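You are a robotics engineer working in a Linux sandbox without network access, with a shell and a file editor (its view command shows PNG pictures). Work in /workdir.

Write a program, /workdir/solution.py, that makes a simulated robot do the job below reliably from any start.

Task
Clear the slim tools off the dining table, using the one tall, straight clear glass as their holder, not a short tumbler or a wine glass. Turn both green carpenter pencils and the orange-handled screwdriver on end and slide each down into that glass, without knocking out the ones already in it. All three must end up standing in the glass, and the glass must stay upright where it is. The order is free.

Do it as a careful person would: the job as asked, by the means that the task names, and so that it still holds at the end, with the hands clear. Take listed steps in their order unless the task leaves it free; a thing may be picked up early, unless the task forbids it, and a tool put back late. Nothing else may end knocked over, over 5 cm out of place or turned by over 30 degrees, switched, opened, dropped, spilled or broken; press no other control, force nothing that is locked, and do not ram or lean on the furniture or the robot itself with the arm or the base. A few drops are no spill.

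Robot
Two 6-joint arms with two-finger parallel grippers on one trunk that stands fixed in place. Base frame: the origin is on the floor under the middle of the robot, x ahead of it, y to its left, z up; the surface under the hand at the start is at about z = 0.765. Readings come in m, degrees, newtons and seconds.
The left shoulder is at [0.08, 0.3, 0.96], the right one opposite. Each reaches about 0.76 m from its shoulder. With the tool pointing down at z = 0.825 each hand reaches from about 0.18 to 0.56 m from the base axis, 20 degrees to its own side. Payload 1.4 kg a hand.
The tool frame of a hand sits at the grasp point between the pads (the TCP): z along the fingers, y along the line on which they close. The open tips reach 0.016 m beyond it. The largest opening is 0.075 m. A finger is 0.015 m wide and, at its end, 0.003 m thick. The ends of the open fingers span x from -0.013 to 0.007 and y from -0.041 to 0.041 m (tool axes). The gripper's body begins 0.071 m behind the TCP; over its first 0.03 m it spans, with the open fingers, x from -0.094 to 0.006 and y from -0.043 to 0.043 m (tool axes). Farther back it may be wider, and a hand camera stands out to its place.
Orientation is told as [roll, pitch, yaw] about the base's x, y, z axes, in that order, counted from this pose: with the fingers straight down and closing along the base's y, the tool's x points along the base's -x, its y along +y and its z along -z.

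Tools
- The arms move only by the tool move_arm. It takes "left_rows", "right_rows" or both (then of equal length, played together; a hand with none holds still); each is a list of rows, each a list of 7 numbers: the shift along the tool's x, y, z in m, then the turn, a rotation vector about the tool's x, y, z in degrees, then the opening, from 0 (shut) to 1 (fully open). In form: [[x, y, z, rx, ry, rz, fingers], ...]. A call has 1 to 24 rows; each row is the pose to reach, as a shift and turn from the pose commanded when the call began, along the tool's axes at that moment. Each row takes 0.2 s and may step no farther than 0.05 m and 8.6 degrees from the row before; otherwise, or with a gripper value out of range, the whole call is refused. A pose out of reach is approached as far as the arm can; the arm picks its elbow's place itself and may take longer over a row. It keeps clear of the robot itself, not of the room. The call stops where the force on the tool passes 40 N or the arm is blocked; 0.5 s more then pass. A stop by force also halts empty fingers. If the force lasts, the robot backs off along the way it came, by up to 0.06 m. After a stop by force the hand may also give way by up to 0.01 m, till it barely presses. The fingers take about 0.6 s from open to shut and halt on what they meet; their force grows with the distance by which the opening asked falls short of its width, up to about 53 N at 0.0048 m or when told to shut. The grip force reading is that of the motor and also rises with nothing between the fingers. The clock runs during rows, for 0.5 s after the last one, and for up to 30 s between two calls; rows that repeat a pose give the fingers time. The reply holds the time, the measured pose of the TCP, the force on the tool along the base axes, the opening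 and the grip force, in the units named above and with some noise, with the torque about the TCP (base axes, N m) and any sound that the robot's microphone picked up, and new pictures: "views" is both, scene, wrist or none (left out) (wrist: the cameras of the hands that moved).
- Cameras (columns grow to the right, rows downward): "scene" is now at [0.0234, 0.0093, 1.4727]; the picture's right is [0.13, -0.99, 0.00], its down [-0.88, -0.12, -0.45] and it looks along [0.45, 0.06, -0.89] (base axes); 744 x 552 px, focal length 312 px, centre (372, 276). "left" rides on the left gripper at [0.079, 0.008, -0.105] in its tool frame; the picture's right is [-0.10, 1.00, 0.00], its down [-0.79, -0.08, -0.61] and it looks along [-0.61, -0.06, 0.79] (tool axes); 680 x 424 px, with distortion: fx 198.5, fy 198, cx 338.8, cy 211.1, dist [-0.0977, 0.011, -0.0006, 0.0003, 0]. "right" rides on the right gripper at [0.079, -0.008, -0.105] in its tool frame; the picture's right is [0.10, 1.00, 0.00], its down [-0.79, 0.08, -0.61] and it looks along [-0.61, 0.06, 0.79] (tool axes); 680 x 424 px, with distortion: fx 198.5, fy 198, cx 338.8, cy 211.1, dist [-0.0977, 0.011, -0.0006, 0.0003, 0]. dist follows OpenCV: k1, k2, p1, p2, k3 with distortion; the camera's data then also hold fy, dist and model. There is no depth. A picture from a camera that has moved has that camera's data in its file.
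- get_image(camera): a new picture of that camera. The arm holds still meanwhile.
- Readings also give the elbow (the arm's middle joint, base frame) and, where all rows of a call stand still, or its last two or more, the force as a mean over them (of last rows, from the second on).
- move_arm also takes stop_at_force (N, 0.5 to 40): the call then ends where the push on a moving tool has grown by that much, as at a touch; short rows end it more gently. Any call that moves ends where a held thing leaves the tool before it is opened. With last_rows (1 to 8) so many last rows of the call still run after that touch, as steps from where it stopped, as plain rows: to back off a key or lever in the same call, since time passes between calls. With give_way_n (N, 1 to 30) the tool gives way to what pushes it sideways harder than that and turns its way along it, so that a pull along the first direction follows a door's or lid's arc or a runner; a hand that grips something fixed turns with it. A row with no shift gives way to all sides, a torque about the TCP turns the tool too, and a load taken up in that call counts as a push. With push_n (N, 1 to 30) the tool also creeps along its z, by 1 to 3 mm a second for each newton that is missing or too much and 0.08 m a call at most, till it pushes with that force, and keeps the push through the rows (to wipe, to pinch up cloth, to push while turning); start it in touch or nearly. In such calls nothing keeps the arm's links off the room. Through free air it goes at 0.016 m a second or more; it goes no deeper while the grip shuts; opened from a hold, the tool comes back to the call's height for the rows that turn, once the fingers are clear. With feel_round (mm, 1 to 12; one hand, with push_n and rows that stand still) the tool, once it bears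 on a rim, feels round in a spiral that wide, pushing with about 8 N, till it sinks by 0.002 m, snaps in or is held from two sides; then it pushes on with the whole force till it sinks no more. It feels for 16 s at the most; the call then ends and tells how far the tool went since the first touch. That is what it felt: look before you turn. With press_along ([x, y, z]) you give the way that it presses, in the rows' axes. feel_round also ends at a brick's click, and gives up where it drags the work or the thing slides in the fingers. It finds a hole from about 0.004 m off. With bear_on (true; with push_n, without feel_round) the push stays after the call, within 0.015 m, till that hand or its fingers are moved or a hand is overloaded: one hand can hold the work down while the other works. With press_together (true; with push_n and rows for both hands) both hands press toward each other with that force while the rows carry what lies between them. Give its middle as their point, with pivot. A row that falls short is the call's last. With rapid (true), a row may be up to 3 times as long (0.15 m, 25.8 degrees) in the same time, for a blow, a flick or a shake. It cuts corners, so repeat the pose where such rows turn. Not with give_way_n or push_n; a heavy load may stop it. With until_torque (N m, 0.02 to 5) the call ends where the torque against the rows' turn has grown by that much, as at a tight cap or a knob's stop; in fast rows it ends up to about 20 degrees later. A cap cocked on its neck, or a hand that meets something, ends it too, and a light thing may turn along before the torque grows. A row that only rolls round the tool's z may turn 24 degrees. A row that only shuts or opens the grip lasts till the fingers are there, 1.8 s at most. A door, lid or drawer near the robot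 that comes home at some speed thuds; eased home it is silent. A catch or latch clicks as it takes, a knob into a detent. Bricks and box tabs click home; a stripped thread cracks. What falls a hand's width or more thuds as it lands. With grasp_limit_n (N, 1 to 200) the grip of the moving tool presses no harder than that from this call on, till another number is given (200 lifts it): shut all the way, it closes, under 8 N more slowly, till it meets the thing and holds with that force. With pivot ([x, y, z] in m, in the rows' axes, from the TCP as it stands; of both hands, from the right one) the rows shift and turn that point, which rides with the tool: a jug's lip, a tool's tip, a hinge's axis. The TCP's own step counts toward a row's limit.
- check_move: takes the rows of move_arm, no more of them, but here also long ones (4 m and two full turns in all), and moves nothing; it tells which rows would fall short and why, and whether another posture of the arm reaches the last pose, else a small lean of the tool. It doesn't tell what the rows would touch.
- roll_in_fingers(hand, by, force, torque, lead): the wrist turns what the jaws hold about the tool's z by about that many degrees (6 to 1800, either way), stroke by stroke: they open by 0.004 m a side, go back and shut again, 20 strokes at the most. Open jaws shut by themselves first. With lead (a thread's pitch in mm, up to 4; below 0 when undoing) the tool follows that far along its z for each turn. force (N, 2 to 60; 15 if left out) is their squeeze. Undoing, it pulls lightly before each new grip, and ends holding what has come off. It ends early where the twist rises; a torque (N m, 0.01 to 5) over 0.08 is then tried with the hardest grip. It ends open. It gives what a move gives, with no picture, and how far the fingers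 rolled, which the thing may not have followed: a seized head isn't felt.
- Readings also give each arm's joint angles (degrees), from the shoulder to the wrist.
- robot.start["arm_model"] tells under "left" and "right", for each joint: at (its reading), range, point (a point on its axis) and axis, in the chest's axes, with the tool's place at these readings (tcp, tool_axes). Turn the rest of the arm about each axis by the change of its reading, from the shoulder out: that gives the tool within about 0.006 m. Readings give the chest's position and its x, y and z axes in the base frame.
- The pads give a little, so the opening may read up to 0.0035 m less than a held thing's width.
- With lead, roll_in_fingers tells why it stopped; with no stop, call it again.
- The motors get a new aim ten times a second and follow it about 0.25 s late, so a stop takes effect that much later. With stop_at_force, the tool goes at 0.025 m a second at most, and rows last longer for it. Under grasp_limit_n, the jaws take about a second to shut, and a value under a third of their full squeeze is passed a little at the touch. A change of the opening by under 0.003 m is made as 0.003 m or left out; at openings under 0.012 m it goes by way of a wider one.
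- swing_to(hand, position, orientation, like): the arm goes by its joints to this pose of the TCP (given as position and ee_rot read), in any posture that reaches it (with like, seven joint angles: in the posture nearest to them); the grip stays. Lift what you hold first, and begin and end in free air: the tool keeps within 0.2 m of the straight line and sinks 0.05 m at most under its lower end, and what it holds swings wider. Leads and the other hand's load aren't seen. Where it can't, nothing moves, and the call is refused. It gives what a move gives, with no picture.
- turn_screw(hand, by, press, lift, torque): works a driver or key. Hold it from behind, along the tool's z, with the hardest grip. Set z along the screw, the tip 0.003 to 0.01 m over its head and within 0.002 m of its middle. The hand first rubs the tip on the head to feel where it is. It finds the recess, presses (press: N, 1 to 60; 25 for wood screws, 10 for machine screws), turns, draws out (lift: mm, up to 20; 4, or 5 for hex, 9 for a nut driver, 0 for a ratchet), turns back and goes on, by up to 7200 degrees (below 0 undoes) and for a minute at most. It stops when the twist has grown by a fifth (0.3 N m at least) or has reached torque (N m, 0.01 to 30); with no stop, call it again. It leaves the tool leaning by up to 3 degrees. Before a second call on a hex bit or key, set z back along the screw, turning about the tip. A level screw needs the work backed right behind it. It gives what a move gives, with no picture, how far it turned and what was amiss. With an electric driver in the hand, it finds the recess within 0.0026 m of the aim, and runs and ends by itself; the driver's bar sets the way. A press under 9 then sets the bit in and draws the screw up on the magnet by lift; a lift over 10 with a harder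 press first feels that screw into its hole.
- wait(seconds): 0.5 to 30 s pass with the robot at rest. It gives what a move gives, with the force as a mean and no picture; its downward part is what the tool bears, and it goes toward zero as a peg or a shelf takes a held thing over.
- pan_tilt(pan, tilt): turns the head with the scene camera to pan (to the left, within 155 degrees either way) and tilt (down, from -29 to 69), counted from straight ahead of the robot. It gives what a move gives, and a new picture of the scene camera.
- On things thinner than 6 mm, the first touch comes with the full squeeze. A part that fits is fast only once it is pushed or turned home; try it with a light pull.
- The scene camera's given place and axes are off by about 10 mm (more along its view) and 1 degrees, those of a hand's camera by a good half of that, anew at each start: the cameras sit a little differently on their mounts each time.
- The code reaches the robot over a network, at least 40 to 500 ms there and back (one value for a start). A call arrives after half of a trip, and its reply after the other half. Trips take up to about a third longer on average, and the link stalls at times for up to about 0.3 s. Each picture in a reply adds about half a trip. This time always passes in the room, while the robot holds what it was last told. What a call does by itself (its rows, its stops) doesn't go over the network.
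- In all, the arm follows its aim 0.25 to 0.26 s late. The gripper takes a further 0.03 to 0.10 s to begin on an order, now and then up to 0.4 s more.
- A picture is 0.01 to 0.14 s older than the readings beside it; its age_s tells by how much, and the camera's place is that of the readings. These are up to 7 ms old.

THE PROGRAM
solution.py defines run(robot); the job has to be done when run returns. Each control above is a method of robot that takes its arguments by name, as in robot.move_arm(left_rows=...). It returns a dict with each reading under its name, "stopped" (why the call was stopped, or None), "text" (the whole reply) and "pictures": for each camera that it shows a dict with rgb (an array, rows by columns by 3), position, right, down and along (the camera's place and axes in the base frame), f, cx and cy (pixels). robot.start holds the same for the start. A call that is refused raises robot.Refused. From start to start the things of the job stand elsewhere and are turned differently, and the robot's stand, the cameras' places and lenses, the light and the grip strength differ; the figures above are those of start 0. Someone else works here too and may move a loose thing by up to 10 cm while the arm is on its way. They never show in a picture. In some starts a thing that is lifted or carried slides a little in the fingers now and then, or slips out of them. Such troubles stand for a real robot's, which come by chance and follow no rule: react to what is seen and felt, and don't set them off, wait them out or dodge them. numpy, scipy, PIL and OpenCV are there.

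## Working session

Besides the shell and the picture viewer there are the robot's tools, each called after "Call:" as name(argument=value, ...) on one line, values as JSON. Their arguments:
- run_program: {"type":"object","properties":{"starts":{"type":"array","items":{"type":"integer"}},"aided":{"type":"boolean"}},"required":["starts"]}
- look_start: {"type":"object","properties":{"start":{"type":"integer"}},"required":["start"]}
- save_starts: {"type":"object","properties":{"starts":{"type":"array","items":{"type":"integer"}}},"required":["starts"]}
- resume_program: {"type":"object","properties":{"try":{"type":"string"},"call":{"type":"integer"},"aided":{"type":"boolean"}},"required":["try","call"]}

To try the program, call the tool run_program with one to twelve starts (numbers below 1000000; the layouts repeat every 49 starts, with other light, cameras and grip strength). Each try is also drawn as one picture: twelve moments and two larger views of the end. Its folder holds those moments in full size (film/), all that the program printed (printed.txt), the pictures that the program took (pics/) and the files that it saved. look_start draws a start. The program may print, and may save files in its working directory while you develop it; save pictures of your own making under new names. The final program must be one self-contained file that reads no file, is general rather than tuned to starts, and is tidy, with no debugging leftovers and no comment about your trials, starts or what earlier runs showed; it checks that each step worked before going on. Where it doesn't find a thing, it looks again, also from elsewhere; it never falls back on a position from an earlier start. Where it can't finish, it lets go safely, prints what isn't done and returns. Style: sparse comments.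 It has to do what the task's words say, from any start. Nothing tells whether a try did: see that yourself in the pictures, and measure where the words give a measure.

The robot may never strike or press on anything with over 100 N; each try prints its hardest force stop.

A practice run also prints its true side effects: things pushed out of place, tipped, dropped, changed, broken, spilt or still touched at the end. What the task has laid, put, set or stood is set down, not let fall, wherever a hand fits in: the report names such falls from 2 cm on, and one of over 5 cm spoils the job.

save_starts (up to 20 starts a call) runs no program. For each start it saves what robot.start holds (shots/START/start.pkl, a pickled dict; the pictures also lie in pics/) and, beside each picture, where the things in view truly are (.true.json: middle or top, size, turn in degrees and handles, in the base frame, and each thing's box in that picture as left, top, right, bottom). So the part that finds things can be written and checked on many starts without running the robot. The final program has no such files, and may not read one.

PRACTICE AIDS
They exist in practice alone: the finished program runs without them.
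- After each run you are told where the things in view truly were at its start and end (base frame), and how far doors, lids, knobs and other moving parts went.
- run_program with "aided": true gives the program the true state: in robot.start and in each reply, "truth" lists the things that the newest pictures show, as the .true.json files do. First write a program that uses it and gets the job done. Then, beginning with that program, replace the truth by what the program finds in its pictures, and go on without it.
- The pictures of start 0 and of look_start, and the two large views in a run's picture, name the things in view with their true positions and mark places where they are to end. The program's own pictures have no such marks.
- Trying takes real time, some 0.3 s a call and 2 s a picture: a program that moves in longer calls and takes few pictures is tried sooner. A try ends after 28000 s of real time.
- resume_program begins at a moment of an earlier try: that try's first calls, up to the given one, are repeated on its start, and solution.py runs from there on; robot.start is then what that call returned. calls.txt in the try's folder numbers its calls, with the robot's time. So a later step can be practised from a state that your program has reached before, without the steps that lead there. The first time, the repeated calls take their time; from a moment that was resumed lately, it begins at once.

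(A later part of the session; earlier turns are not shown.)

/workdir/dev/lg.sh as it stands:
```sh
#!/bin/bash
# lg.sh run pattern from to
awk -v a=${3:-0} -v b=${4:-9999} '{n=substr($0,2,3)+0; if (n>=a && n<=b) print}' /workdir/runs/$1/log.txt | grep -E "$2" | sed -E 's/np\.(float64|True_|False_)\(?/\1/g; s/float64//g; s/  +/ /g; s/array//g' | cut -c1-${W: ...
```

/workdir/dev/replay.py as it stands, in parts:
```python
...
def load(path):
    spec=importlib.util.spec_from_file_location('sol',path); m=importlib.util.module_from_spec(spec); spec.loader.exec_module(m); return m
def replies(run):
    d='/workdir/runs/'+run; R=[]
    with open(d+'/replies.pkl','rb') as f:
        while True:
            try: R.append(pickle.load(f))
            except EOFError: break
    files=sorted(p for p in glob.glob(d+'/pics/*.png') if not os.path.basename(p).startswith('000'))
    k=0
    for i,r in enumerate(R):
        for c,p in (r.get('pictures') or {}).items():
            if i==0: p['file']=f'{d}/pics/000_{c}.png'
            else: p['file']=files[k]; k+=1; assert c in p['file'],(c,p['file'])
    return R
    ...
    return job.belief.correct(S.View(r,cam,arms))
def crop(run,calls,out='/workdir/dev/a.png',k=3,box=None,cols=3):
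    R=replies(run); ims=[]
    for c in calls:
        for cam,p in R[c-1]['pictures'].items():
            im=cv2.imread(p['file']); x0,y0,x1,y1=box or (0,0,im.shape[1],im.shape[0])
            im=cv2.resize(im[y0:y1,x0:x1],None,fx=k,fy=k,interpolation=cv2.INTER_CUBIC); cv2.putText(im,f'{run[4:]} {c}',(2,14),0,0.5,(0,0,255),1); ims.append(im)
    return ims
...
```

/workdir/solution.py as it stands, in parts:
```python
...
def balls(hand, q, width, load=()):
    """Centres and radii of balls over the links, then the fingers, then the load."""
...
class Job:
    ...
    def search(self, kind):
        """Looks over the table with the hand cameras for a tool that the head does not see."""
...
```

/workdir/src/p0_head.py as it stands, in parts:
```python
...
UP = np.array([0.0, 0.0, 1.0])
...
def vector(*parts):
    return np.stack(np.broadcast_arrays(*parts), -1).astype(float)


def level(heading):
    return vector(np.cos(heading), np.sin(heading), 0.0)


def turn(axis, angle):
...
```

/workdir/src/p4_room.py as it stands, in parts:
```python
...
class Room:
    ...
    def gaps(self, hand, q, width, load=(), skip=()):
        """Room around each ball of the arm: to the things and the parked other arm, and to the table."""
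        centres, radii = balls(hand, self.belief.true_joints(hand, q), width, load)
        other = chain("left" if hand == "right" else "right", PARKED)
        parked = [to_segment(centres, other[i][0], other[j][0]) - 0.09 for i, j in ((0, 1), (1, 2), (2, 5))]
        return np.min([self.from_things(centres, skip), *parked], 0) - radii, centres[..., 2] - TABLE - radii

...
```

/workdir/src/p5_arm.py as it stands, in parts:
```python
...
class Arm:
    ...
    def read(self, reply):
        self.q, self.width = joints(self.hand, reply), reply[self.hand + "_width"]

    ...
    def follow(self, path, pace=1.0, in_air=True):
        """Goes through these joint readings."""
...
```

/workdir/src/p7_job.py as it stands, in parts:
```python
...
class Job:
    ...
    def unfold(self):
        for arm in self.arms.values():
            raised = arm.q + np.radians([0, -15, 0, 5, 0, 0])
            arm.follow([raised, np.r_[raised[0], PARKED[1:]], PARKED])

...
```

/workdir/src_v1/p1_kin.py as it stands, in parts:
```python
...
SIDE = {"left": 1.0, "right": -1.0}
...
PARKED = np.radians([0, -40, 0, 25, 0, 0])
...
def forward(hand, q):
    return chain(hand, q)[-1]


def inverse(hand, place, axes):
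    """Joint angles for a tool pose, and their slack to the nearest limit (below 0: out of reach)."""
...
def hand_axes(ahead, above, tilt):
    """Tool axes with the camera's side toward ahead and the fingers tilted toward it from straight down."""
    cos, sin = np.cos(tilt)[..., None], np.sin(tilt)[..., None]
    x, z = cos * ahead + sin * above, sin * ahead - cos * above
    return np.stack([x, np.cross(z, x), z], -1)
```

```bash
cd /workdir; W=200 dev/lg.sh 014_start26 "move r" 1 100 | grep -E "q \[ *-?[01]\. -[34][0-9]\.|^\[ 7[0-9]" | cut -c1-200; python3 - <<'E'
import sys; sys.path.insert(0,'/workdir/dev')
from replay import *
R=replies('014_start26'); print(R[72]['text']); print(R[72].keys())
E
grep -l swing_to dev/*.py src_v1/* 2>/dev/null; for r in runs/01[1234]_*; do grep -H "was stopped" $r/log.txt | cut -c1-160; done
```

```text
[ 3 10.8] move r [ 0.298 -0.301 1.389] lag [ 1.1 -0.7 -2.3] q [ -0. -40. -1. 26. 0. 0.] w 0.0749 F [0.9, 0.2, 1.5] 
[ 54 115.4] move r [ 0.301 -0.3 1.384] lag [-0.7 0.2 -0.7] q [ 0. -40. -0. 26. -0. 0.] w 0.0749 F [0.5, 4.0, 3.9] 
[ 70 167.2] move r [ 0.413 -0.249 0.788] lag [1.8 0.6 3.9] q [ 26. 26. 46. 4. -26. -115.] w 0.0349 F [-1.2, -0.4, 5.4] 
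[ 71 168.3] move r [ 0.413 -0.251 0.788] lag [-0.9 -1.9 6.3] q [ 26. 26. 46. 4. -26. -115.] w 0.0349 F [-3.2, -0.6, 5.8] 
[ 72 169.8] move r [ 0.414 -0.25 0.788] lag [ 0.6 -0.5 6.6] q [ 26. 26. 46. 3. -26. -115.] w 0.0119 F [-2.5, -1.4, 4.3] 
[ 73 171.8] move r [ 0.414 -0.25 0.846] lag [-3.6 -1.8 -6.6] q [ 26. 15. 43. 18. -26. -116.] w 0.0 F [-0.6, 0.2, -2.2] stopped in row 6 (right hand): the held thing left the tool; the commanded pose i
[ 74 173.0] move r [ 0.414 -0.25 0.846] lag [ 0.1 -0.6 0. ] q [ 26. 15. 43. 18. -26. -116.] w 0.0 F [-1.0, -0.3, -0.3] 
[ 75 174.5] move r [ 0.414 -0.25 0.846] lag [ 0.1 -0.6 0. ] q [ 26. 15. 43. 18. -26. -116.] w 0.0248 F [-0.7, -1.0, 0.3] 
[ 76 179.8] move r [ 0.503 -0.282 1.089] lag [ 0.7 1.2 -6.5] q [ 12. -3. 15. 21. -14. -59.] w 0.0248 F [1.1, 0.9, -2.3] 
[ 77 184.2] move r [ 0.3 -0.3 1.385] lag [-0.7 -0.5 -0.4] q [ -0. -40. 0. 25. 1. 0.] w 0.0248 F [0.2, 1.4, 2.2] 
time: 171.8
left_position: [0.2964, 0.3005, 1.3903]
left_ee_rot: [-180.0, -73.9, 180.0]
left_force: [-0.6, -0.7, 0.1]
left_moment: [0.02, 0.05, 0.05]
left_width: 0.0749
left_finger_force: 0.1
left_joint angles: [-0.4, -40.7, 0.0, 89.7, 24.9, 89.6, 0.1]
left_elbow: [-0.0921, 0.299, 1.1601]
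right_position: [0.4144, -0.2497, 0.8461]
right_ee_rot: [-2.8, 29.6, 137.3]
right_force: [-0.6, 0.2, -2.2]
right_moment: [0.0, -0.01, 0.02]
right_width: 0.0
right_finger_force: 38.6
right_joint angles: [25.8, 15.0, 0.0, 132.6, 17.8, 116.1, -115.7]
right_elbow: [0.1391, -0.2618, 1.2149]
right joints allow a turn about the tool's z of: [240.0, 0.0]
chest position: [0.0, 0.0001, 0.9599]
chest axes: [[1.0, 0.0, 0.0], [0.0, 1.0, 0.0], [0.0, 0.0, 1.0]]
head pan, tilt: [-41.9, 62.1]
stopped in row 6 (right hand): the held thing left the tool; the commanded pose is now the measured one
dict_keys(['stopped', 'text', 'time', 'left_position', 'left_ee_rot', 'left_force', 'left_moment', 'left_width', 'left_finger_force', 'left_joint angles', 'left_elbow', 'right_position', 'right_ee_rot', 'right_force', 'right_moment', 'right_width', 'right_finger_force', 'right_joint angles', 'right_elbow', "right joints allow a turn about the tool's z of", 'chest position', 'chest axes', 'head pan, tilt', 'stopped in row 6 (right hand)', 'truth', 'pictures'])
runs/014_start22/log.txt:[ 28   79.8] SETBACK the left arm was stopped: stopped in row 6 (left hand): the held thing left the tool; the commanded pose is now th
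runs/014_start26/log.txt:[ 73  171.8] SETBACK the right arm was stopped: stopped in row 6 (right hand): the held thing left the tool; the commanded pose is now 
runs/014_start26/log.txt:[181  370.1] SETBACK the right arm was stopped: it fell short
runs/014_start26/log.txt:[217  441.3] SETBACK the right arm was stopped: it fell short
runs/014_start27/log.txt:[140  319.7] SETBACK the right arm was stopped: stopped in row 5 (right hand): the held thing left the tool; the commanded pose is now 
runs/014_start29/log.txt:[ 24   61.8] SETBACK the right arm was stopped: stopped in row 5 (right hand): the held thing left the tool; the commanded pose is now 
runs/014_start29/log.txt:[178  439.5] SETBACK the left arm was stopped: stopped in row 5 (left hand): the held thing left the tool; the commanded pose is now th
```

```bash
cd /workdir; W=200 dev/lg.sh 014_start26 "move r" 78 142 | cut -c1-130 | awk 'NR<=16 || NR>=30'; python3 - <<'E'
import sys; sys.path.insert(0,'/workdir/dev')
from replay import *
R=replies('014_start26')
std=set(R[2].keys())
for i,r in enumerate(R):
    ex=[l for l in r['text'].split('\n') if l.split(':')[0] not in std and 'allow a turn' not in l]
    if ex and 'left_position' in r: print(i+1,ex)
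E
```

```text
[ 81 199.8] move r [ 0.547 -0.279 0.991] lag [-1.3 0.2 3.4] q [ 2. 26. -17. 47. -5. 25.] w 0.0749 F [-6.0, -0.7, -1.9] 
[ 84 206.1] move r [ 0.493 -0.329 0.843] lag [2.5 2.4 4.1] q [ -7. 46. -18. 59. 1. 34.] w 0.0346 F [4.4, 1.1, 1.9] 
[ 86 207.9] move r [ 0.485 -0.332 0.802] lag [3.8 1.2 8. ] q [ -8. 48. -12. 51. 1. 35.] w 0.0346 F [-0.6, 0.6, 1.5] 
[ 88 209.5] move r [ 0.486 -0.332 0.782] lag [3.7 0.2 7.6] q [ -8. 50. -11. 48. 1. 35.] w 0.0346 F [0.5, -0.1, 0.8] 
[ 89 210.5] move r [ 0.486 -0.332 0.781] lag [ 1.6 -0.3 8.5] q [ -8. 50. -11. 48. 1. 35.] w 0.0346 F [-2.0, 1.1, 2.7] 
[ 90 211.6] move r [ 0.486 -0.331 0.781] lag [ 3.3 0.2 12.3] q [ -8. 50. -11. 48. 1. 35.] w 0.0346 F [1.2, -0.8, 4.5] 
[ 91 213.2] move r [ 0.488 -0.331 0.781] lag [ 5.5 0.5 12.2] q [ -8. 50. -11. 47. 1. 35.] w 0.0119 F [1.7, -0.6, 5.1] 
[ 92 214.9] move r [ 0.486 -0.33 0.837] lag [-3.6 0.1 -7. ] q [ -8. 45. -15. 57. 1. 35.] w 0.0119 F [-2.4, 1.6, -2.1] 
[ 93 219.4] move r [ 0.493 -0.216 0.989] lag [ 1. 0.9 -4.7] q [-3. 9. 20. 12. 37. 14.] w 0.0119 F [4.6, -0.7, 1.1] 
[ 94 223.1] move r [ 0.543 -0.129 1.087] lag [-1.4 -2.8 0.1] q [ 2. 20. 15. -39. 67. -4.] w 0.0119 F [-3.5, -0.9, 0.5] 
[ 97 227.9] move r [ 0.576 -0.051 1.091] lag [-3.3 -2. 3.1] q [ 12. 27. -2. -20. 56. -13.] w 0.0119 F [-6.5, -1.1, -2.0] 
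[100 230.2] move r [ 0.577 -0.052 1.078] lag [-0.2 -0.1 9.6] q [ 12. 28. -1. -22. 57. -13.] w 0.0119 F [3.2, 1.1, 2.6] 
[101 231.5] move r [ 0.575 -0.053 1.06 ] lag [-1. 0.8 5.9] q [ 12. 28. 3. -26. 57. -13.] w 0.0119 F [-0.7, 1.1, 0.6] 
[102 232.6] move r [ 0.577 -0.053 1.053] lag [-0.5 1.9 7.2] q [ 12. 29. 4. -28. 57. -13.] w 0.0119 F [-0.1, -0.3, 1.9] 
[103 233.6] move r [ 0.576 -0.056 1.041] lag [-0.4 1.6 8. ] q [ 12. 30. 5. -30. 57. -14.] w 0.0119 F [2.1, 0.9, 1.0] 
[104 234.7] move r [ 0.575 -0.056 1.027] lag [-0.4 2.6 7.3] q [ 12. 31. 7. -33. 57. -13.] w 0.0119 F [-0.5, 0.2, 2.4] 
[121 263.5] move r [ 0.472 -0.157 1.187] lag [ 1.6 2. -3.6] q [ 28. 9. -27. 59. -12. -52.] w 0.0749 F [1.9, 2.1, 2.4] 
[122 267.8] move r [ 0.303 -0.301 1.383] lag [ 0.3 -0.7 -1.6] q [ -0. -40. 0. 25. -0. 0.] w 0.0749 F [-0.1, 1.1, 0.0] 
[126 281.5] move r [ 0.454 -0.14 1.147] lag [ 0.5 -0.4 6.1] q [ 29. -3. -2. 37. -10. -31.] w 0.0749 F [-2.2, -3.5, -3.2] 
[127 285.1] move r [ 0.388 -0.021 0.998] lag [2. 1.5 5.5] q [ 53. 14. 4. 46. -18. -72.] w 0.0749 F [-0.5, -1.6, 0.6] 
[130 290.6] move r [0.299 0.068 0.852] lag [1.6 0.2 5.4] q [ 72. 36. 6. 46. -27. -115.] w 0.0562 F [-0.1, -0.8, 1.3] 
[132 292.4] move r [0.296 0.074 0.808] lag [3.3 0.9 5.3] q [ 72. 42. 7. 39. -26. -115.] w 0.0562 F [1.1, 0.7, 1.2] 
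[134 293.6] move r [0.296 0.074 0.808] lag [ 4.5 -0.7 21.6] q [ 72. 42. 7. 39. -26. -115.] w 0.0562 F [0.7, 0.4, 1.9] 
[135 294.9] move r [0.296 0.074 0.808] lag [ 4.3 -1.7 24.6] q [ 72. 42. 7. 39. -26. -115.] w 0.0562 F [-0.8, -2.6, 2.9] 
[136 296.4] move r [0.296 0.074 0.808] lag [ 4.3 -1.5 24.6] q [ 72. 42. 7. 39. -26. -115.] w 0.031 F [0.4, 1.2, 0.2] 
[137 298.3] move r [0.295 0.071 0.882] lag [ 1.4 -6.6 8.8] q [ 72. 34. 0. 54. -26. -115.] w 0.0306 F [0.0, 0.2, -3.4] 
[138 302.9] move r [ 0.386 -0.068 0.962] lag [-1.8 -3.5 13.5] q [ 38. 12. 7. 53. 9. -86.] w 0.0306 F [5.3, 4.4, 1.8] 
[139 306.8] move r [ 0.541 -0.126 1.123] lag [-3.2 -5.9 15.4] q [ 8. 19. -19. 34. 48. -33.] w 0.0306 F [-5.5, 0.2, -4.3] 
[142 310.2] move r [ 0.546 -0.064 1.135] lag [-1.5 -7.7 16.2] q [ 18. 25. -32. 39. 32. -24.] w 0.0306 F [-3.4, -1.6, -4.1] 
23 ['left_mean force: [0.32, 0.67, 0.77]', 'right_mean force: [-2.78, -0.85, 2.85]']
47 ['left_mean force: [0.0, 0.44, 0.75]', 'right_mean force: [-4.12, -0.52, 0.15]']
72 ['left_mean force: [-0.19, -0.76, 0.14]', 'right_mean force: [-2.7, -1.02, 4.57]']
73 ['stopped in row 6 (right hand): the held thing left the tool; the commanded pose is now the measured one']
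74 ['left_mean force: [0.05, 0.13, 0.02]', 'right_mean force: [0.03, -0.2, 0.15]']
75 ['left_mean force: [-0.03, -0.28, 0.06]', 'right_mean force: [-0.08, 0.02, 0.16]']
91 ['left_mean force: [0.15, -0.11, 0.21]', 'right_mean force: [1.65, -0.24, 4.67]']
115 ['left_mean force: [-0.07, -0.1, -0.14]', 'right_mean force: [-0.48, 0.68, 1.43]']
134 ["right hand out of reach, approached as far as the arm can: row 1 (row 1: the arm would meet the robot's body; short by 0.009 m and 0.0 degrees)"]
135 ["right hand out of reach, approached as far as the arm can: row 3 (row 3: the arm would meet the robot's body; short by 0.003 m and 0.0 degrees)"]
136 ['left_mean force: [0.01, -0.02, -0.28]', 'right_mean force: [0.72, 0.18, 1.22]']
150 ['left_mean force: [-0.43, -0.24, -0.09]', 'right_mean force: [-5.37, -2.21, -4.73]']
162 ['left_mean force: [0.09, -0.08, -0.03]', 'right_mean force: [-2.2, -1.19, -1.94]']
174 ['left_mean force: [0.22, 0.01, -0.24]', 'right_mean force: [-6.83, -2.03, -5.38]']
182 ['left_mean force: [-0.11, 0.2, -0.26]', 'right_mean force: [-0.11, 2.44, 7.19]']
190 ['left_mean force: [0.2, 0.1, -0.16]', 'right_mean force: [-0.89, 1.46, 4.19]']
207 ['left_mean force: [-0.17, -0.06, -0.01]', 'right_mean force: [-1.43, -0.16, 5.04]']
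218 ['left_mean force: [-0.04, 0.19, -0.08]', 'right_mean force: [4.94, 2.56, 0.74]']
245 ['left_mean force: [-0.14, -0.14, 0.09]', 'right_mean force: [-0.93, 0.38, 0.97]']
247 ['left_mean force: [0.0, 0.04, -0.06]', 'right_mean force: [-0.49, 0.51, -1.85]']
```

```bash
cd /workdir; grep -n "check_move" dev/*.py | head; sed -n 75,100p src/p1_kin.py; cat dev/build.py; python3 - <<'E'
import sys; sys.path.insert(0,'/workdir/dev')
from replay import *
for run in sorted(os.listdir('/workdir/runs')):
    if not os.path.exists(f'/workdir/runs/{run}/replies.pkl'): continue
    try: R=replies(run)
    except Exception as e: print(run,'err'); continue
    for i,r in enumerate(R):
        for l in r.get('text','').split('\n'):
            if 'out of reach' in l: print(run,i+1,l[:230], r.get('stopped'))
E
```

```text
dev/exp1.py:5:    print(robot.check_move(left_rows=[[0,0,-0.1,0,0,0,1],[-0.9,0,-0.1,0,0,0,1]])["text"])
    torque = np.zeros(np.shape(q))
    for k, (mass, centre) in enumerate(MASSES):
        point = frames[k][0] + frames[k][1] @ centre
        for j in range(k + 1):
            place, axes = frames[j]
            torque[..., j + 1] += dot(np.cross(point - place, -9.81 * mass * UP), axes[..., LINKS[j][0]])
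    return torque


def balls(hand, q, width, load=()):
    """Centres and radii of balls over the links, then the fingers, then the load."""
    frames = chain(hand, q)
    fingers = FINGER_BALLS + (0, width / 2, 0, 0)
    groups = list(LINK_BALLS.items()) + [(5, fingers), (5, fingers * (1, -1, 1, 1)), (5, load)]
    groups = [(frames[k], np.reshape(group, (-1, 4))) for k, group in groups]
    centres = [place[..., None, :] + group[:, :3] @ np.swapaxes(axes, -1, -2) for (place, axes), group in groups]
    return np.concatenate(centres, -2), np.concatenate([group[:, 3] for _, group in groups])


def hand_axes(ahead, above, tilt):
    """Tool axes with the camera's side toward ahead and the fingers tilted toward it from straight down."""
    cos, sin = np.cos(tilt)[..., None], np.sin(tilt)[..., None]
    x, z = cos * ahead + sin * above, sin * ahead - cos * above
    return np.stack([x, np.cross(z, x), z], -1)


import glob,re,sys
final='final' in sys.argv
parts=sorted(glob.glob('/workdir/src/p*.py'))
extra=[a for a in sys.argv[1:] if a.endswith('.py')]
src=''
for i,p in enumerate(parts):
    src+=open(p).read()
    if i==0 and not final: src+=open('/workdir/dev/trace.py').read()+'\n\n'
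for p in extra: src+='\n\n'+open(p).read()
if final: src=''.join(l for l in src.splitlines(True) if not re.match(r'\s*trace\w*\(',l))
src=src.rstrip('\n')+'\n'
open('/workdir/solution.py','w').write(src)
print(len(src.splitlines()),'lines')
014_start13 164 right hand out of reach, approached as far as the arm can: row 1 (row 1: the arm can't take that pose from this posture; short by 0.0 m and 3.0 degrees) None
014_start26 134 right hand out of reach, approached as far as the arm can: row 1 (row 1: the arm would meet the robot's body; short by 0.009 m and 0.0 degrees) None
014_start26 135 right hand out of reach, approached as far as the arm can: row 3 (row 3: the arm would meet the robot's body; short by 0.003 m and 0.0 degrees) None
```

```bash
cd /workdir; cat > dev/x17.py <<'E'
def run(robot):
    job = Job(robot); job.unfold()
    rng = np.random.default_rng(1); out = []
    for hand in ("right", "left"):
        arm = job.arms[hand]; s = SIDE[hand]
        n = 40000
        places = vector(rng.uniform(0.05, 0.5, n), s * rng.uniform(-0.3, 0.7, n), rng.choice([0.785, 0.785, 0.84, 0.95, 1.1], n))
        axes = hand_axes(level(rng.uniform(-np.pi, np.pi, n)), UP, rng.uniform(-0.8, 0.7, n) + (places[:, 2] > 0.9) * rng.uniform(0, 1.3, n)) @ turn(0, rng.uniform(-0.4, 0.4, n))
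        q, slack = inverse(hand, places, axes)
        q = q[slack > 0.02]
        gap = job.room.gaps(hand, q, 0.05)[0].min(-1)
        pick = np.r_[np.nonzero((gap > -0.005) & (gap < 0.045))[0][:170], np.nonzero(gap >= 0.045)[0][:60]]
        place, A = forward(hand, arm.aim)
        for k in pick:
            p, R = forward(hand, q[k:k + 1])
            rows = np.c_[(p - place) @ A, Rotation.from_matrix(A.T @ R).as_rotvec(degrees=True), [0.05 / 0.075]]
            try: r = robot.check_move(**{hand + "_rows": rows.tolist()})
            except robot.Refused as e: r = dict(text="REFUSED " + str(e))
            out.append((hand, q[k], gap[k], r["text"]))
            if len(out) < 4: print(r)
    _pickle.dump(out, open("probe.pkl", "wb"))
E
python3 dev/build.py dev/x17.py
```

```text
1722 lines
```

Call:
run_program(starts=[0], aided=true)

```text
start 0: the program ran to its end; ended at 74 s after 462 calls; force stops 0; side effects: none; picture: runs/015_start0/film.png
truly, at the start (base frame, m): carpenter pencil middle [0.249, -0.041, 0.768], turned -12.0 degrees; tall glass middle [0.377, 0.213, 0.84], turned 84.0 degrees; carpenter pencil middle [0.286, -0.272, 0.768], turned -42.0 degrees; cross screwdriver middle [0.398, 0.379, 0.78], turned -1.0 degrees; vegetable oil bottle middle [0.55, -0.586, 0.905], turned 101.0 degrees; lid middle [0.55, -0.586, 1.036], turned 101.0 degrees; elderflower bottle middle [0.55, -0.674, 0.918], turned 109.0 degrees; blue-rimmed plate middle [0.735, 0.1, 0.786], turned 89.0 degrees; blue-rimmed plate middle [0.734, 0.1, 0.78], turned 91.0 degrees; blue-rimmed plate middle [0.734, 0.101, 0.773], turned 91.0 degrees
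truly, at the end (base frame, m): carpenter pencil middle [0.249, -0.041, 0.768], turned -12.0 degrees; tall glass middle [0.377, 0.213, 0.84], turned 84.0 degrees; carpenter pencil middle [0.286, -0.272, 0.768], turned -42.0 degrees; cross screwdriver middle [0.398, 0.379, 0.78], turned -1.0 degrees
{'stopped': None, 'text': 'every row is in reach', 'every row is in reach': '', 'truth': [{'name': 'carpenter pencil', 'centre': [0.249, -0.041, 0.768], 'size': [0.142, 0.013, 0.007], 'yaw': -12.0, 'tilt': 0, 'foot_top_z': [0.765, 0.772]}, {'name': 'tall glass', 'centre': [0.377, 0.213, 0.84], 'size': [0.064, 0.064, 0.15], 'yaw': 84.0, 'tilt': 0, 'foot_top_z': [0.765, 0.915]}, {'name': 'carpenter pencil', 'centre': [0.286, -0.272, 0.768], 'size': [0.142, 0.013, 0.007], 'yaw': -42.0, 'tilt': 0, 'foot_top_z': [0.765, 0.772]}, {'name': 'cross screwdriver', 'centre': [0.398, 0.379, 0.78], 'size': [0.204, 0.034, 0.031], 'yaw': -1.0, 'tilt': 0, 'foot_top_z': [0.765, 0.796], 'handles': [[0.342, 0.38, 0.78]]}], 'pictures': {}}
{'stopped': None, 'text': 'every row is in reach', 'every row is in reach': '', 'truth': [{'name': 'carpenter pencil', 'centre': [0.249, -0.041, 0.768], 'size': [0.142, 0.013, 0.007], 'yaw': -12.0, 'tilt': 0, 'foot_top_z': [0.765, 0.772]}, {'name': 'tall glass', 'centre': [0.377, 0.213, 0.84], 'size': [0.064, 0.064, 0.15], 'yaw': 84.0, 'tilt': 0, 'foot_top_z': [0.765, 0.915]}, {'name': 'carpenter pencil', 'centre': [0.286, -0.272, 0.768], 'size': [0.142, 0.013, 0.007], 'yaw': -42.0, 'tilt': 0, 'foot_top_z': [0.765, 0.772]}, {'name': 'cross screwdriver', 'centre': [0.398, 0.379, 0.78], 'size': [0.204, 0.034, 0.031], 'yaw': -1.0, 'tilt': 0, 'foot_top_z': [0.765, 0.796], 'handles': [[0.342, 0.38, 0.78]]}], 'pictures': {}}
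{'stopped': None, 'text': 'every row is in reach', 'every row is in reach': '', 'truth': [{'name': 'carpenter pencil', 'centre': [0.249, -0.041, 0.768], 'size': [0.142, 0.013, 0.007], 'yaw': -12.0, 'tilt': 0, 'foot_top_z': [0.765, 0.772]}, {'name': 'tall glass', 'centre': [0.377, 0.213, 0.84], 'size': [0.064, 0.064, 0.15], 'yaw': 84.0, 'tilt': 0, 'foot_top_z': [0.765, 0.915]}, {'name': 'carpenter pencil', 'centre': [0.286, -0.272, 0.768], 'size': [0.142, 0.013, 0.007], 'yaw': -42.0, 'tilt': 0, 'foot_top_z': [0.765, 0.772]}, {'name': 'cross screwdriver', 'centre': [0.398, 0.379, 0.78], 'size': [0.204, 0.034, 0.031], 'yaw': -1.0, 'tilt': 0, 'foot_top_z': [0.765, 0.796], 'handles': [[0.342, 0.38, 0.78]]}], 'pictures': {}}
```

```bash
cd /workdir; python3 dev/build.py; cat > /tmp/p.py <<'E'
import sys; sys.path.insert(0,'/workdir/dev')
from replay import *
import re,collections
S=load('/workdir/solution.py')
out=pickle.load(open('/workdir/runs/015_start0/probe.pkl','rb'))
C=collections.Counter(re.sub(r'[-\d.]+','#',t)[:150] for *_,t in out)
for k,v in C.most_common(): print(v,k)
for h,q,g,t in sorted(out,key=lambda o:-o[2]):
    if 'every row' in t: continue
    c,r=S.balls(h,q,0.05)
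    d=np.linalg.norm(np.maximum(np.maximum(S.PLATE_LOW-c,c-S.PLATE_HIGH),0),axis=1)-r
    mast=np.hypot(c[:,0]+0.02,c[:,1])-r
    m=re.search(r"\((row 1: [^)]*)\)",t)
    if g>0.012 or 'body' not in t: print(h[0],np.degrees(q).round(0),'gap',round(g,3),'plate',d.argmin(),d.min().round(3),c[d.argmin()].round(2),'mast',mast.min().round(3),(m.group(1) if m else t)[7:90].replace("the arm ",""))
E
python3 /tmp/p.py | head -90
```

```text
1699 lines
382 every row is in reach
34 left hand would fall short: row # (row #: joint # at its end (# is at the shoulder); short by # m and # degrees; another posture of the arm reaches th
22 right hand would fall short: row # (row #: joint # at its end (# is at the shoulder); short by # m and # degrees; another posture of the arm reaches t
7 left hand would fall short: row # (row #: the arm would meet the robot's body; short by # m and # degrees; no clear posture reaches the last pose from
5 right hand would fall short: row # (row #: the arm would meet the robot's body; short by # m and # degrees; no clear posture reaches the last pose fro
2 right hand would fall short: row # (row #: the arm can't take that pose from this posture; short by # m and # degrees; another posture of the arm reac
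2 left hand would fall short: row # (row #: the arm would meet the robot's body; short by # m and # degrees; another posture of the arm reaches the last
2 left hand would fall short: row # (row #: joint # at its end (# is at the shoulder); short by # m and # degrees; no clear posture reaches the last pos
1 right hand would fall short: row # (row #: joint # at its end (# is at the shoulder); short by # m and # degrees; no clear posture reaches the last po
1 right hand would fall short: row # (row #: the arm would meet the robot's body; short by # m and # degrees; another posture of the arm reaches the las
1 left hand would fall short: row # (row #: the arm can't take that pose from this posture; short by # m and # degrees; another posture of the arm reach
1 left hand would fall short: row # (row #: joint #, # at its end (# is at the shoulder); short by # m and # degrees; another posture of the arm reaches
l [-48.   0.  33.  49. -33. -83.] gap 0.05 plate 21 0.061 [0.13 0.03 0.94] mast 0.121 joint 4 at its end (1 is at the shoulder
r [ -67.    1.   23.   52.   -0. -103.] gap 0.05 plate 26 0.166 [ 0.19 -0.54  1.  ] mast 0.282 joint 4 at its end (1 is at the shoulder
l [ 58.  -0.  44.  38.  50. 116.] gap 0.05 plate 32 0.103 [0.11 0.52 0.94] mast 0.278 joint 4 at its end (1 is at the shoulder
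l [-45.  -1.  34.  82. -18. -60.] gap 0.05 plate 27 0.059 [0.1  0.12 0.94] mast 0.119 joint 4 at its end (1 is at the shoulder
l [35.  2. 24. 84. -5. 61.] gap 0.05 plate 21 0.067 [0.2  0.44 0.93] mast 0.279 joint 4 at its end (1 is at the shoulder
l [-4.  2. 30. 86.  8. 61.] gap 0.05 plate 27 0.075 [0.17 0.34 0.95] mast 0.266 joint 4 at its end (1 is at the shoulder
l [63.  3.  0. 64. 36. 99.] gap 0.05 plate 0 0.17 [0.07 0.32 1.09] mast 0.288 joint 4 at its end (1 is at the shoulder
r [-104.   -7.   60.   16.    5.   84.] gap 0.049 plate 15 0.072 [-0.02 -0.5   0.9 ] mast 0.249 would meet the robot's body; short by 0.352 m and 90.0 degrees; another pos
l [65.  9. 52. 24. 30. 79.] gap 0.049 plate 15 0.071 [0.15 0.51 0.87] mast 0.3 joint 4 at its end (1 is at the shoulder
r [-77.   9.  14.  61.   7. 117.] gap 0.048 plate 0 0.168 [ 0.07 -0.34  1.09] mast 0.301 can't take that pose from this posture; short by 0.451 m and 140.0 degrees;
r [ 36. -10.   3.  87.  22.  76.] gap 0.048 plate 0 0.168 [ 0.06 -0.3   1.09] mast 0.143 joint 4 at its end (1 is at the shoulder
l [  96.   13.   51.   23.  -34. -103.] gap 0.047 plate 26 0.082 [0.07 0.52 0.85] mast 0.306 joint 4, 5 at its end (1 is at the shoulder
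r [-101.  -13.   44.   66.   31.   91.] gap 0.047 plate 28 0.085 [ 0.14 -0.47  0.95] mast 0.226 can't take that pose from this posture; short by 0.394 m and 131.0 degrees;
r [ -65.   14.   52.   22.   -8. -104.] gap 0.046 plate 26 0.045 [ 0.16 -0.48  0.83] mast 0.311 joint 4 at its end (1 is at the shoulder
l [-27.  14.  19.  86. -16. -41.] gap 0.046 plate 27 0.069 [0.2  0.12 0.94] mast 0.216 joint 4 at its end (1 is at the shoulder
l [67. 15. 46. 19. 32. 95.] gap 0.046 plate 15 0.107 [0.14 0.55 0.86] mast 0.314 joint 4 at its end (1 is at the shoulder
l [ -4. -14.  37.  82.  -0.  49.] gap 0.046 plate 21 0.066 [0.2  0.34 0.94] mast 0.255 joint 4 at its end (1 is at the shoulder
l [ 41. -14.  36.  63.   7. 115.] gap 0.046 plate 28 0.096 [0.18 0.49 0.95] mast 0.224 joint 4 at its end (1 is at the shoulder
l [-55.  19.  22.  43.  50. 112.] gap 0.045 plate 15 0.119 [0.28 0.07 0.95] mast 0.192 joint 4 at its end (1 is at the shoulder
r [-98.  21.  45.  40.   7.  73.] gap 0.045 plate 29 0.041 [ 0.07 -0.48  0.82] mast 0.323 joint 4 at its end (1 is at the shoulder
l [ 74.  20.  28.  60.  -4. -93.] gap 0.045 plate 23 0.07 [0.16 0.51 0.87] mast 0.325 joint 4 at its end (1 is at the shoulder
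l [ 91.  61. -10.  80.  -7.  12.] gap 0.045 plate 0 0.104 [0.06 0.43 1.02] mast 0.39 joint 4 at its end (1 is at the shoulder
l [ 53.  56. -35.  85.  -3.  96.] gap 0.045 plate 0 0.112 [0.14 0.4  1.03] mast 0.382 joint 4 at its end (1 is at the shoulder
r [ 43.  22.  -4.  60.  70. 110.] gap 0.044 plate 0 0.161 [ 0.11 -0.25  1.08] mast 0.225 joint 4 at its end (1 is at the shoulder
l [  46.   22.   38.   33.  -37. -105.] gap 0.044 plate 16 0.079 [0.25 0.46 0.87] mast 0.322 joint 4 at its end (1 is at the shoulder
r [-52.  22.   9.  79. -29. -58.] gap 0.044 plate 24 0.137 [ 0.2  -0.54  0.96] mast 0.324 joint 4 at its end (1 is at the shoulder
r [-80.  24.  39.  47.  -1.  84.] gap 0.044 plate 29 0.041 [ 0.11 -0.48  0.82] mast 0.334 joint 4 at its end (1 is at the shoulder
r [-102.   24.   38.   38.    8.   86.] gap 0.044 plate 30 0.091 [ 0.02 -0.53  0.83] mast 0.327 joint 4 at its end (1 is at the shoulder
r [ -86.   38.   16.   63.   30. -111.] gap 0.044 plate 23 0.12 [ 0.11 -0.56  0.82] mast 0.36 joint 4 at its end (1 is at the shoulder
r [-63. -18.  37.  80. -18.  63.] gap 0.044 plate 21 0.061 [ 0.13 -0.44  0.93] mast 0.203 joint 4 at its end (1 is at the shoulder
r [-48.  49.  -5.  76. -75. -54.] gap 0.044 plate 0 0.126 [ 0.14 -0.39  1.05] mast 0.369 joint 4 at its end (1 is at the shoulder
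r [  9.  25.  -4.  85.  15. 101.] gap 0.043 plate 0 0.158 [ 0.13 -0.29  1.08] mast 0.277 joint 4 at its end (1 is at the shoulder
r [-71.   1.  50.  42.  -8. -76.] gap 0.043 plate 24 0.037 [ 0.12 -0.47  0.88] mast 0.282 joint 4 at its end (1 is at the shoulder
r [45. 32. -8. 76. 32. 85.] gap 0.043 plate 27 0.084 [0.21 0.03 0.95] mast 0.22 joint 4 at its end (1 is at the shoulder
l [-56.  27.   6.  78. -38. -61.] gap 0.043 plate 28 0.064 [ 0.13 -0.04  0.95] mast 0.115 joint 4 at its end (1 is at the shoulder
r [ -62.   27.   28.   43.    3. -113.] gap 0.042 plate 26 0.092 [ 0.21 -0.52  0.86] mast 0.338 joint 4 at its end (1 is at the shoulder
r [-76.  37.  12.  58. -19. 116.] gap 0.042 plate 0 0.143 [ 0.08 -0.4   1.06] mast 0.359 joint 4 at its end (1 is at the shoulder
l [79. 34. 22. 54. -7. 62.] gap 0.042 plate 29 0.099 [0.11 0.54 0.82] mast 0.354 joint 4 at its end (1 is at the shoulder
l [36. 42. 21. 85. 76. 29.] gap 0.042 plate 15 0.093 [0.23 0.51 0.88] mast 0.349 joint 4 at its end (1 is at the shoulder
r [-57.  46.  -0.  62.   8.  98.] gap 0.042 plate 0 0.13 [ 0.12 -0.4   1.05] mast 0.37 joint 4 at its end (1 is at the shoulder
l [ 92.  48. -20.  77. -15.  70.] gap 0.042 plate 0 0.126 [0.06 0.42 1.05] mast 0.374 joint 4 at its end (1 is at the shoulder
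l [115.  32.  12.  58. -62. -81.] gap 0.042 plate 0 0.151 [0.02 0.38 1.07] mast 0.332 joint 4 at its end (1 is at the shoulder
l [  61.   46.  -15.   74.   -8. -112.] gap 0.042 plate 0 0.13 [0.11 0.4  1.05] mast 0.372 joint 4 at its end (1 is at the shoulder
r [  62.   45.   10.   38.  -33. -109.] gap 0.041 plate 8 0.05 [0.24 0.04 0.9 ] mast 0.163 joint 4 at its end (1 is at the shoulder
r [ 29.  35. -42.  80.  37.  97.] gap 0.041 plate 0 0.147 [ 0.14 -0.25  1.07] mast 0.251 joint 4 at its end (1 is at the shoulder
l [ 85.  42.   8.  48. -14. -94.] gap 0.041 plate 0 0.136 [0.07 0.41 1.06] mast 0.366 joint 4 at its end (1 is at the shoulder
l [ 87.  37.  18.  60. -33. 106.] gap 0.041 plate 29 0.116 [0.12 0.56 0.82] mast 0.357 joint 4 at its end (1 is at the shoulder
l [ 112.   19.   57.   16.  -28. -101.] gap 0.038 plate 16 0.037 [0.01 0.47 0.83] mast 0.313 can't take that pose from this posture; short by 0.551 m and 129.0 degrees;
l [  0. -20.  40.  82. -11.  43.] gap 0.036 plate 21 0.058 [0.17 0.31 0.93] mast 0.25 joint 4 at its end (1 is at the shoulder
l [  69.   -1.   69.    7.   21. -106.] gap 0.035 plate 16 0.034 [0.07 0.47 0.87] mast 0.277 would meet the robot's body; short by 0.084 m and 20.0 degrees; another pos
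l [121. -25.  68.  43. -57. -96.] gap 0.034 plate 26 0.033 [0.07 0.42 0.92] mast 0.206 joint 4 at its end (1 is at the shoulder
l [ 40. -28.  46.  79.  12.  83.] gap 0.032 plate 27 0.067 [0.08 0.41 0.94] mast 0.182 joint 4 at its end (1 is at the shoulder
r [ -89.   15.   55.   31.   44. -117.] gap 0.032 plate 26 0.025 [ 0.15 -0.46  0.88] mast 0.312 joint 4 at its end (1 is at the shoulder
l [ 17. -32.  17.  86.  15. 108.] gap 0.03 plate 0 0.15 [0.01 0.29 1.07] mast 0.217 joint 4 at its end (1 is at the shoulder
r [ 85. -19.  49.  69. -33. -98.] gap 0.028 plate 28 0.065 [ 0.19 -0.14  0.94] mast 0.086 joint 4 at its end (1 is at the shoulder
l [-127.  -35.   61.   65.   41.  101.] gap 0.025 plate 26 0.056 [0.01 0.17 0.94] mast 0.118 joint 4 at its end (1 is at the shoulder
r [ -52.    8.   55.   26.   24. -100.] gap 0.021 plate 25 0.013 [ 0.19 -0.44  0.84] mast 0.297 would meet the robot's body; short by 0.042 m and 6.0 degrees; no clear pos
r [-49.  14.  35.  65.  -9. 115.] gap 0.021 plate 29 0.013 [ 0.2  -0.43  0.88] mast 0.307 joint 4 at its end (1 is at the shoulder
l [-81.  35. -25.  72.   3. -82.] gap 0.02 plate 21 0.061 [ 0.1  -0.13  0.94] mast 0.083 joint 4 at its end (1 is at the shoulder
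l [-77. -46.  51.  66. -14.  93.] gap 0.017 plate 27 0.056 [0.09 0.16 0.93] mast 0.125 joint 4 at its end (1 is at the shoulder
l [-72.  54.  -7.  43.  30. 105.] gap 0.016 plate 11 0.014 [ 0.2  -0.12  0.9 ] mast 0.122 joint 4 at its end (1 is at the shoulder
l [ 46.  16.  52.  41. -35. 105.] gap 0.015 plate 31 0.009 [0.19 0.39 0.84] mast 0.31 would meet the robot's body; short by 0.032 m and 5.0 degrees; no clear pos
l [-130.  -21.   46.   72.   81.   81.] gap 0.012 plate 32 0.146 [0.05 0.14 1.03] mast 0.069 joint 6 at its end (1 is at the shoulder
l [ 77. -15.  62.  28. -21.  21.] gap 0.012 plate 13 0.018 [0.05 0.38 0.91] mast 0.212 would meet the robot's body; short by 0.184 m and 28.0 degrees; another pos
r [103. -12.  59.  80. -38. -39.] gap 0.012 plate 26 0.043 [ 0.07 -0.22  0.93] mast 0.086 joint 4 at its end (1 is at the shoulder
l [-57.  14.  32.  59. -54. -58.] gap 0.01 plate 26 0.031 [0.14 0.07 0.91] mast 0.067 joint 4 at its end (1 is at the shoulder
l [ 109.   -2.   67.   26.  -34. -109.] gap -0.004 plate 16 -0.005 [0.04 0.43 0.87] mast 0.27 joint 5 at its end (1 is at the shoulder
l [-120.  -39.   67.   30.   34.  113.] gap -0.004 plate 32 0.049 [0.02 0.15 0.93] mast 0.052 joint 2 at its end (1 is at the shoulder
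```

```bash
cd /workdir; cat > /tmp/p.py <<'E'
import sys; sys.path.insert(0,'/workdir/dev')
from replay import *
import re,collections
S=load('/workdir/solution.py')
out=pickle.load(open('/workdir/runs/015_start0/probe.pkl','rb'))
out.append(('right',np.radians([72,42,7,39,-26,-115.]),9,'would meet body; no clear (start26)'))
rows=[]
for h,q,g,t in out:
    c,r=S.balls(h,q,0.05)
    d=np.linalg.norm(np.maximum(np.maximum(S.PLATE_LOW-c,c-S.PLATE_HIGH),0),axis=1)-r
    ok='every row' in t; bad='body' in t and 'no clear' in t
    if (ok and d.min()<0.016) or bad: rows.append((d.min(),('ok ' if ok else 'BAD'),h[0],round(g,3),d.argmin(),c[d.argmin()].round(3),np.degrees(q).round(0), re.findall(r'short by ([\d.]+)',t)))
for r in sorted(rows,key=lambda r:r[0]): print(round(r[0],3),*r[1:])
E
python3 /tmp/p.py | head -90
```

```text
-0.011 BAD l -0.005 30 [0.172 0.035 0.862] [-51.  35.  22.  51. -40.  91.] ['0.096']
-0.01 BAD l -0.003 25 [0.175 0.207 0.843] [ -28.    1.   64.   29.    5. -105.] ['0.058']
-0.009 BAD r -0.003 29 [ 0.176 -0.142  0.862] [ 34.  -5.  58.  32.  14. 100.] ['0.04']
-0.007 ok  l -0.003 13 [0.177 0.435 0.875] [ 54.  19.  42.  17.  13. -11.] []
-0.007 BAD r -0.0 26 [ 0.172 -0.222  0.864] [  21.    6.   58.   36.    7. -115.] ['0.016']
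-0.006 BAD r -0.003 25 [0.179 0.097 0.837] [ 67.  31.  32. -14.   6.  -6.] ['0.066']
-0.003 BAD l 0.002 13 [0.189 0.295 0.827] [-26.  -2.  73.  -3. -31.  43.] ['0.051']
-0.001 ok  r 0.004 13 [ 0.177 -0.426  0.893] [-10.   6.  62.   8.  -8. -48.] []
-0.0 ok  l -0.001 13 [0.052 0.447 0.862] [ 95.  -7.  67. -12. -20.   5.] []
0.001 BAD l 0.004 21 [0.167 0.423 0.824] [ 58.  29.  29.  64. -17.   4.] ['0.047']
0.003 BAD l -0.0 25 [0.188 0.406 0.836] [ 29.  22.  47.  41.   1. -13.] ['0.131']
0.003 ok  l 0.004 13 [0.07  0.042 0.9  ] [-66.   1.  52.   9.  17. -61.] []
0.003 BAD l 0.01 28 [0.18  0.114 0.855] [-39.  16.  34.  55. -36.  87.] ['0.024']
0.004 ok  r 0.003 13 [0.159 0.    0.901] [ 59.  51.  -9.  66. -15.  41.] []
0.005 BAD r 9 15 [0.188 0.098 0.843] [  72.   42.    7.   39.  -26. -115.] []
0.006 ok  l 0.012 21 [0.177 0.066 0.832] [-49.  30.  17.  59. -15. -51.] []
0.008 ok  l 0.009 30 [0.185 0.109 0.886] [-58.  16.  33.  53.   8.  81.] []
0.009 BAD l 0.015 31 [0.194 0.392 0.842] [ 46.  16.  52.  41. -35. 105.] ['0.032']
0.01 ok  l 0.014 13 [0.186 0.035 0.901] [-38.  15.  48.  32.   1. -99.] []
0.01 ok  l 0.015 29 [ 0.195 -0.227  0.864] [-67.  63. -44.  51. -44.  81.] []
0.01 ok  l 0.008 13 [ 0.143 -0.098  0.907] [-64.  64. -37.  76.   5. -51.] []
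0.011 ok  l 0.013 13 [ 0.201 -0.081  0.819] [-63.  49.  -6.  31.  39. -49.] []
0.011 ok  l 0.01 30 [ 0.174 -0.173  0.897] [-72.  64. -52.  78.  -7.  59.] []
0.011 ok  l 0.013 13 [0.165 0.089 0.908] [-44.   6.  42.  24.  20. -51.] []
0.012 ok  r 0.013 13 [ 0.165 -0.027  0.909] [42. 21. 39. 29.  4. 78.] []
0.012 ok  r 0.017 13 [ 0.055 -0.459  0.865] [-78.  -4.  59.  18.  42. -45.] []
0.013 ok  r 0.018 13 [ 0.204 -0.347  0.877] [ 11.   8.  60.   2. -12. -29.] []
0.013 BAD r 0.021 25 [ 0.189 -0.443  0.839] [ -52.    8.   55.   26.   24. -100.] ['0.042']
0.013 ok  l 0.014 13 [0.155 0.08  0.91 ] [-60.  16.  31.  20.   8. -15.] []
0.014 ok  r 0.019 26 [ 0.189 -0.056  0.884] [ 58.   5.  46.  30. -15. -42.] []
0.015 ok  r 0.017 13 [ 0.205 -0.242  0.817] [  4.   9.  72. -34.   4.  20.] []
0.015 ok  r 0.024 29 [ 0.194 -0.44   0.877] [-48.   9.  39.  57. -12. 101.] []
0.02 BAD r 0.003 31 [0.203 0.127 0.818] [ 59.  57.  -7.  32.  39. 102.] ['0.076']
```

```bash
cd /workdir; cat > dev/x18.py <<'E'
def run(robot):
    job = Job(robot); job.unfold()
    arm = job.arms["right"]
    def show(tag):
        print(tag, np.degrees(arm.q).round(1), "lag", ((forward("right", arm.q)[0] - forward("right", arm.aim)[0]) * 1000).round(1), "droop", np.degrees(arm.droop).round(1))
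    goal = np.radians([18, 25, -32, 39, 32, -24.])
    arm.follow([goal]); show("first")
    arm.follow([goal + np.radians([0, -5, 5, 0, 0, 0])]); show("b")
    # an untracked shift
    r = robot.move_arm(right_rows=[[0, 0, -0.02, 0, 0, 0, 0.5]] * 2); arm.read(r); show("shifted")
    t = r["time"]
    r = robot.swing_to(hand="right", position=r["right_position"], orientation=r["right_ee_rot"], like=r["right_joint angles"])
    print(r["time"] - t, r["stopped"], [l for l in r["text"].split("\n") if not l.startswith(("left", "chest"))])
    arm.read(r); arm.aim, arm.way, arm.droop = arm.q.copy(), np.zeros(6), np.zeros(6); show("swung")
    arm.follow([PARKED]); show("parked")
    arm.follow([goal]); show("again")
    arm.follow([goal + np.radians([0, -5, 5, 0, 0, 0])]); show("b")
    arm.follow([PARKED]); show("parked")
    r = robot.wait(seconds=0.5)
    r = robot.swing_to(hand="right", position=r["right_position"], orientation=r["right_ee_rot"], like=r["right_joint angles"])
    arm.read(r); arm.aim, arm.way, arm.droop = arm.q.copy(), np.zeros(6), np.zeros(6); show("swung at park")
    arm.follow([goal]); show("again")
E
python3 dev/build.py dev/x18.py; W=200 dev/lg.sh 014_start13 "move|down|SETB|heading" 160 168
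```

```text
1723 lines
[160 324.1] move r [ 0.452 -0.197 0.949] lag [-7.3 4.3 -1.4] q [ 4. -2. 44. -8. 33. -30.] w 0.0325 F [0.4, 0.3, 1.4] 
[160 324.1] down 0.785 -0.0026
[161 325.4] move r [ 0.454 -0.197 0.94 ] lag [-7.2 7.7 1.8] q [ 4. -1. 45. -12. 33. -30.] w 0.0325 F [-0.6, -0.5, 4.2] 
[161 325.4] down 0.773 3.1427
[162 326.4] move r [ 0.455 -0.197 0.94 ] lag [-6.4 10.3 8.4] q [ 4. -1. 46. -12. 34. -30.] w 0.0325 F [-1.4, 0.2, 5.0] 
[162 326.4] down 0.769 6.5784
[163 327.5] move r [ 0.455 -0.196 0.94 ] lag [-7.3 8. 1.8] q [ 4. -1. 46. -12. 34. -30.] w 0.0325 F [-2.1, 0.5, 3.7] 
[164 328.8] move r [ 0.455 -0.195 0.941] lag [-7.6 9.2 3. ] q [ 4. -1. 46. -12. 34. -30.] w 0.0434 F [-1.4, 0.3, -1.3] 
[165 330.1] move r [ 0.463 -0.202 0.953] lag [-2. 0.8 -7.9] q [ 3. -1. 43. -10. 35. -31.] w 0.0434 F [-0.3, 1.8, -2.6] 
[166 331.6] move r [ 0.463 -0.202 0.955] lag [-1.5 0.9 -5.9] q [ 3. -1. 42. -10. 35. -31.] w 0.075 F [-0.4, 1.3, -3.8] 
[167 333.5] move r [ 0.417 -0.254 0.993] lag [ 1.8 -2.6 -8.2] q [ -8. -14. 43. 8. 45. -39.] w 0.075 F [-0.6, 1.1, -1.9] 
[168 338.5] move r [ 0.303 -0.32 1.39 ] lag [ 14.9 -21. 0.3] q [-18. -39. -0. 23. 17. 9.] w 0.075 F [0.7, 2.4, 1.0] 
```

Call:
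run_program(starts=[0], aided=true)

```text
start 0: the program ran to its end; ended at 37 s after 13 calls; force stops 0; side effects: none; picture: runs/016_start0/film.png
truly, at the start (base frame, m): carpenter pencil middle [0.249, -0.041, 0.768], turned -12.0 degrees; tall glass middle [0.377, 0.213, 0.84], turned 84.0 degrees; carpenter pencil middle [0.286, -0.272, 0.768], turned -42.0 degrees; cross screwdriver middle [0.398, 0.379, 0.78], turned -1.0 degrees; vegetable oil bottle middle [0.55, -0.586, 0.905], turned 101.0 degrees; lid middle [0.55, -0.586, 1.036], turned 101.0 degrees; elderflower bottle middle [0.55, -0.674, 0.918], turned 109.0 degrees; blue-rimmed plate middle [0.735, 0.1, 0.786], turned 89.0 degrees; blue-rimmed plate middle [0.734, 0.1, 0.78], turned 91.0 degrees; blue-rimmed plate middle [0.734, 0.101, 0.773], turned 91.0 degrees
truly, at the end (base frame, m): carpenter pencil middle [0.249, -0.041, 0.768], turned -12.0 degrees; tall glass middle [0.377, 0.213, 0.84], turned 84.0 degrees; carpenter pencil middle [0.286, -0.272, 0.768], turned -42.0 degrees; cross screwdriver middle [0.398, 0.379, 0.78], turned -1.0 degrees; blue-rimmed plate middle [0.735, 0.1, 0.786], turned 89.0 degrees; blue-rimmed plate middle [0.734, 0.1, 0.78], turned 91.0 degrees; blue-rimmed plate middle [0.734, 0.101, 0.773], turned 91.0 degrees
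first [ 18.3  25.  -31.1  38.1  31.5 -24.1] lag [-0.7 -0.6  4.3] droop [-0.2  0.   0.2  0.1 -0.1 -0.1]
b [ 17.9  20.3 -27.   39.7  31.9 -24.2] lag [ 1.8  2.5 -4.1] droop [-0.1 -0.3  0.2 -0.6  0.   0.1]
shifted [ 16.5  17.6 -25.9  41.3  32.9 -25. ] lag [ -7.7 -11.2   7.2] droop [-0.1 -0.3  0.2 -0.6  0.   0.1]
0.8999999999999986 None ['time: 18.4', 'right_position: [0.5178, -0.0866, 1.1511]', 'right_ee_rot: [-10.7, -62.3, 66.1]', 'right_force: [-0.8, 0.2, -0.5]', 'right_moment: [-0.02, -0.01, -0.03]', 'right_width: 0.0381', 'right_finger_force: 0.1', 'right_joint angles: [16.5, 17.5, 0.0, 64.2, 41.2, 57.1, -25.0]', 'right_elbow: [0.156, -0.2721, 1.212]', 'head pan, tilt: [7.7, 63.0]']
swung [ 16.5  17.5 -25.8  41.2  32.9 -25. ] lag [0. 0. 0.] droop [0. 0. 0. 0. 0. 0.]
parked [  0.1 -40.2  -0.2  25.3  -0.6   0.2] lag [0.4 0.3 0.5] droop [-0.1  0.2  0.2 -0.3  0.6 -0.2]
again [ 18.   25.5 -32.3  38.9  32.6 -24.2] lag [ 0.3 -1.6  2.8] droop [-0.1 -0.3  0.5 -0.2 -0.  -0. ]
b [ 17.9  20.2 -27.   39.7  32.  -24.1] lag [ 3.  -0.2 -4.2] droop [ 0.  -0.5  0.5 -0.9 -0.   0.1]
parked [ -1.3 -41.1   0.6  24.4   1.3   0.6] lag [-1.4  0.3 -0.1] droop [ 1.3  0.6 -0.1 -0.3 -1.3 -0.5]
swung at park [ -1.4 -41.    0.6  24.4   1.3   0.6] lag [0. 0. 0.] droop [0. 0. 0. 0. 0. 0.]
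again [ 17.9  25.1 -32.2  38.9  32.  -24.1] lag [ 1.1 -3.3  3.4] droop [ 0.1 -0.1  0.2  0.1 -0.   0.1]
```

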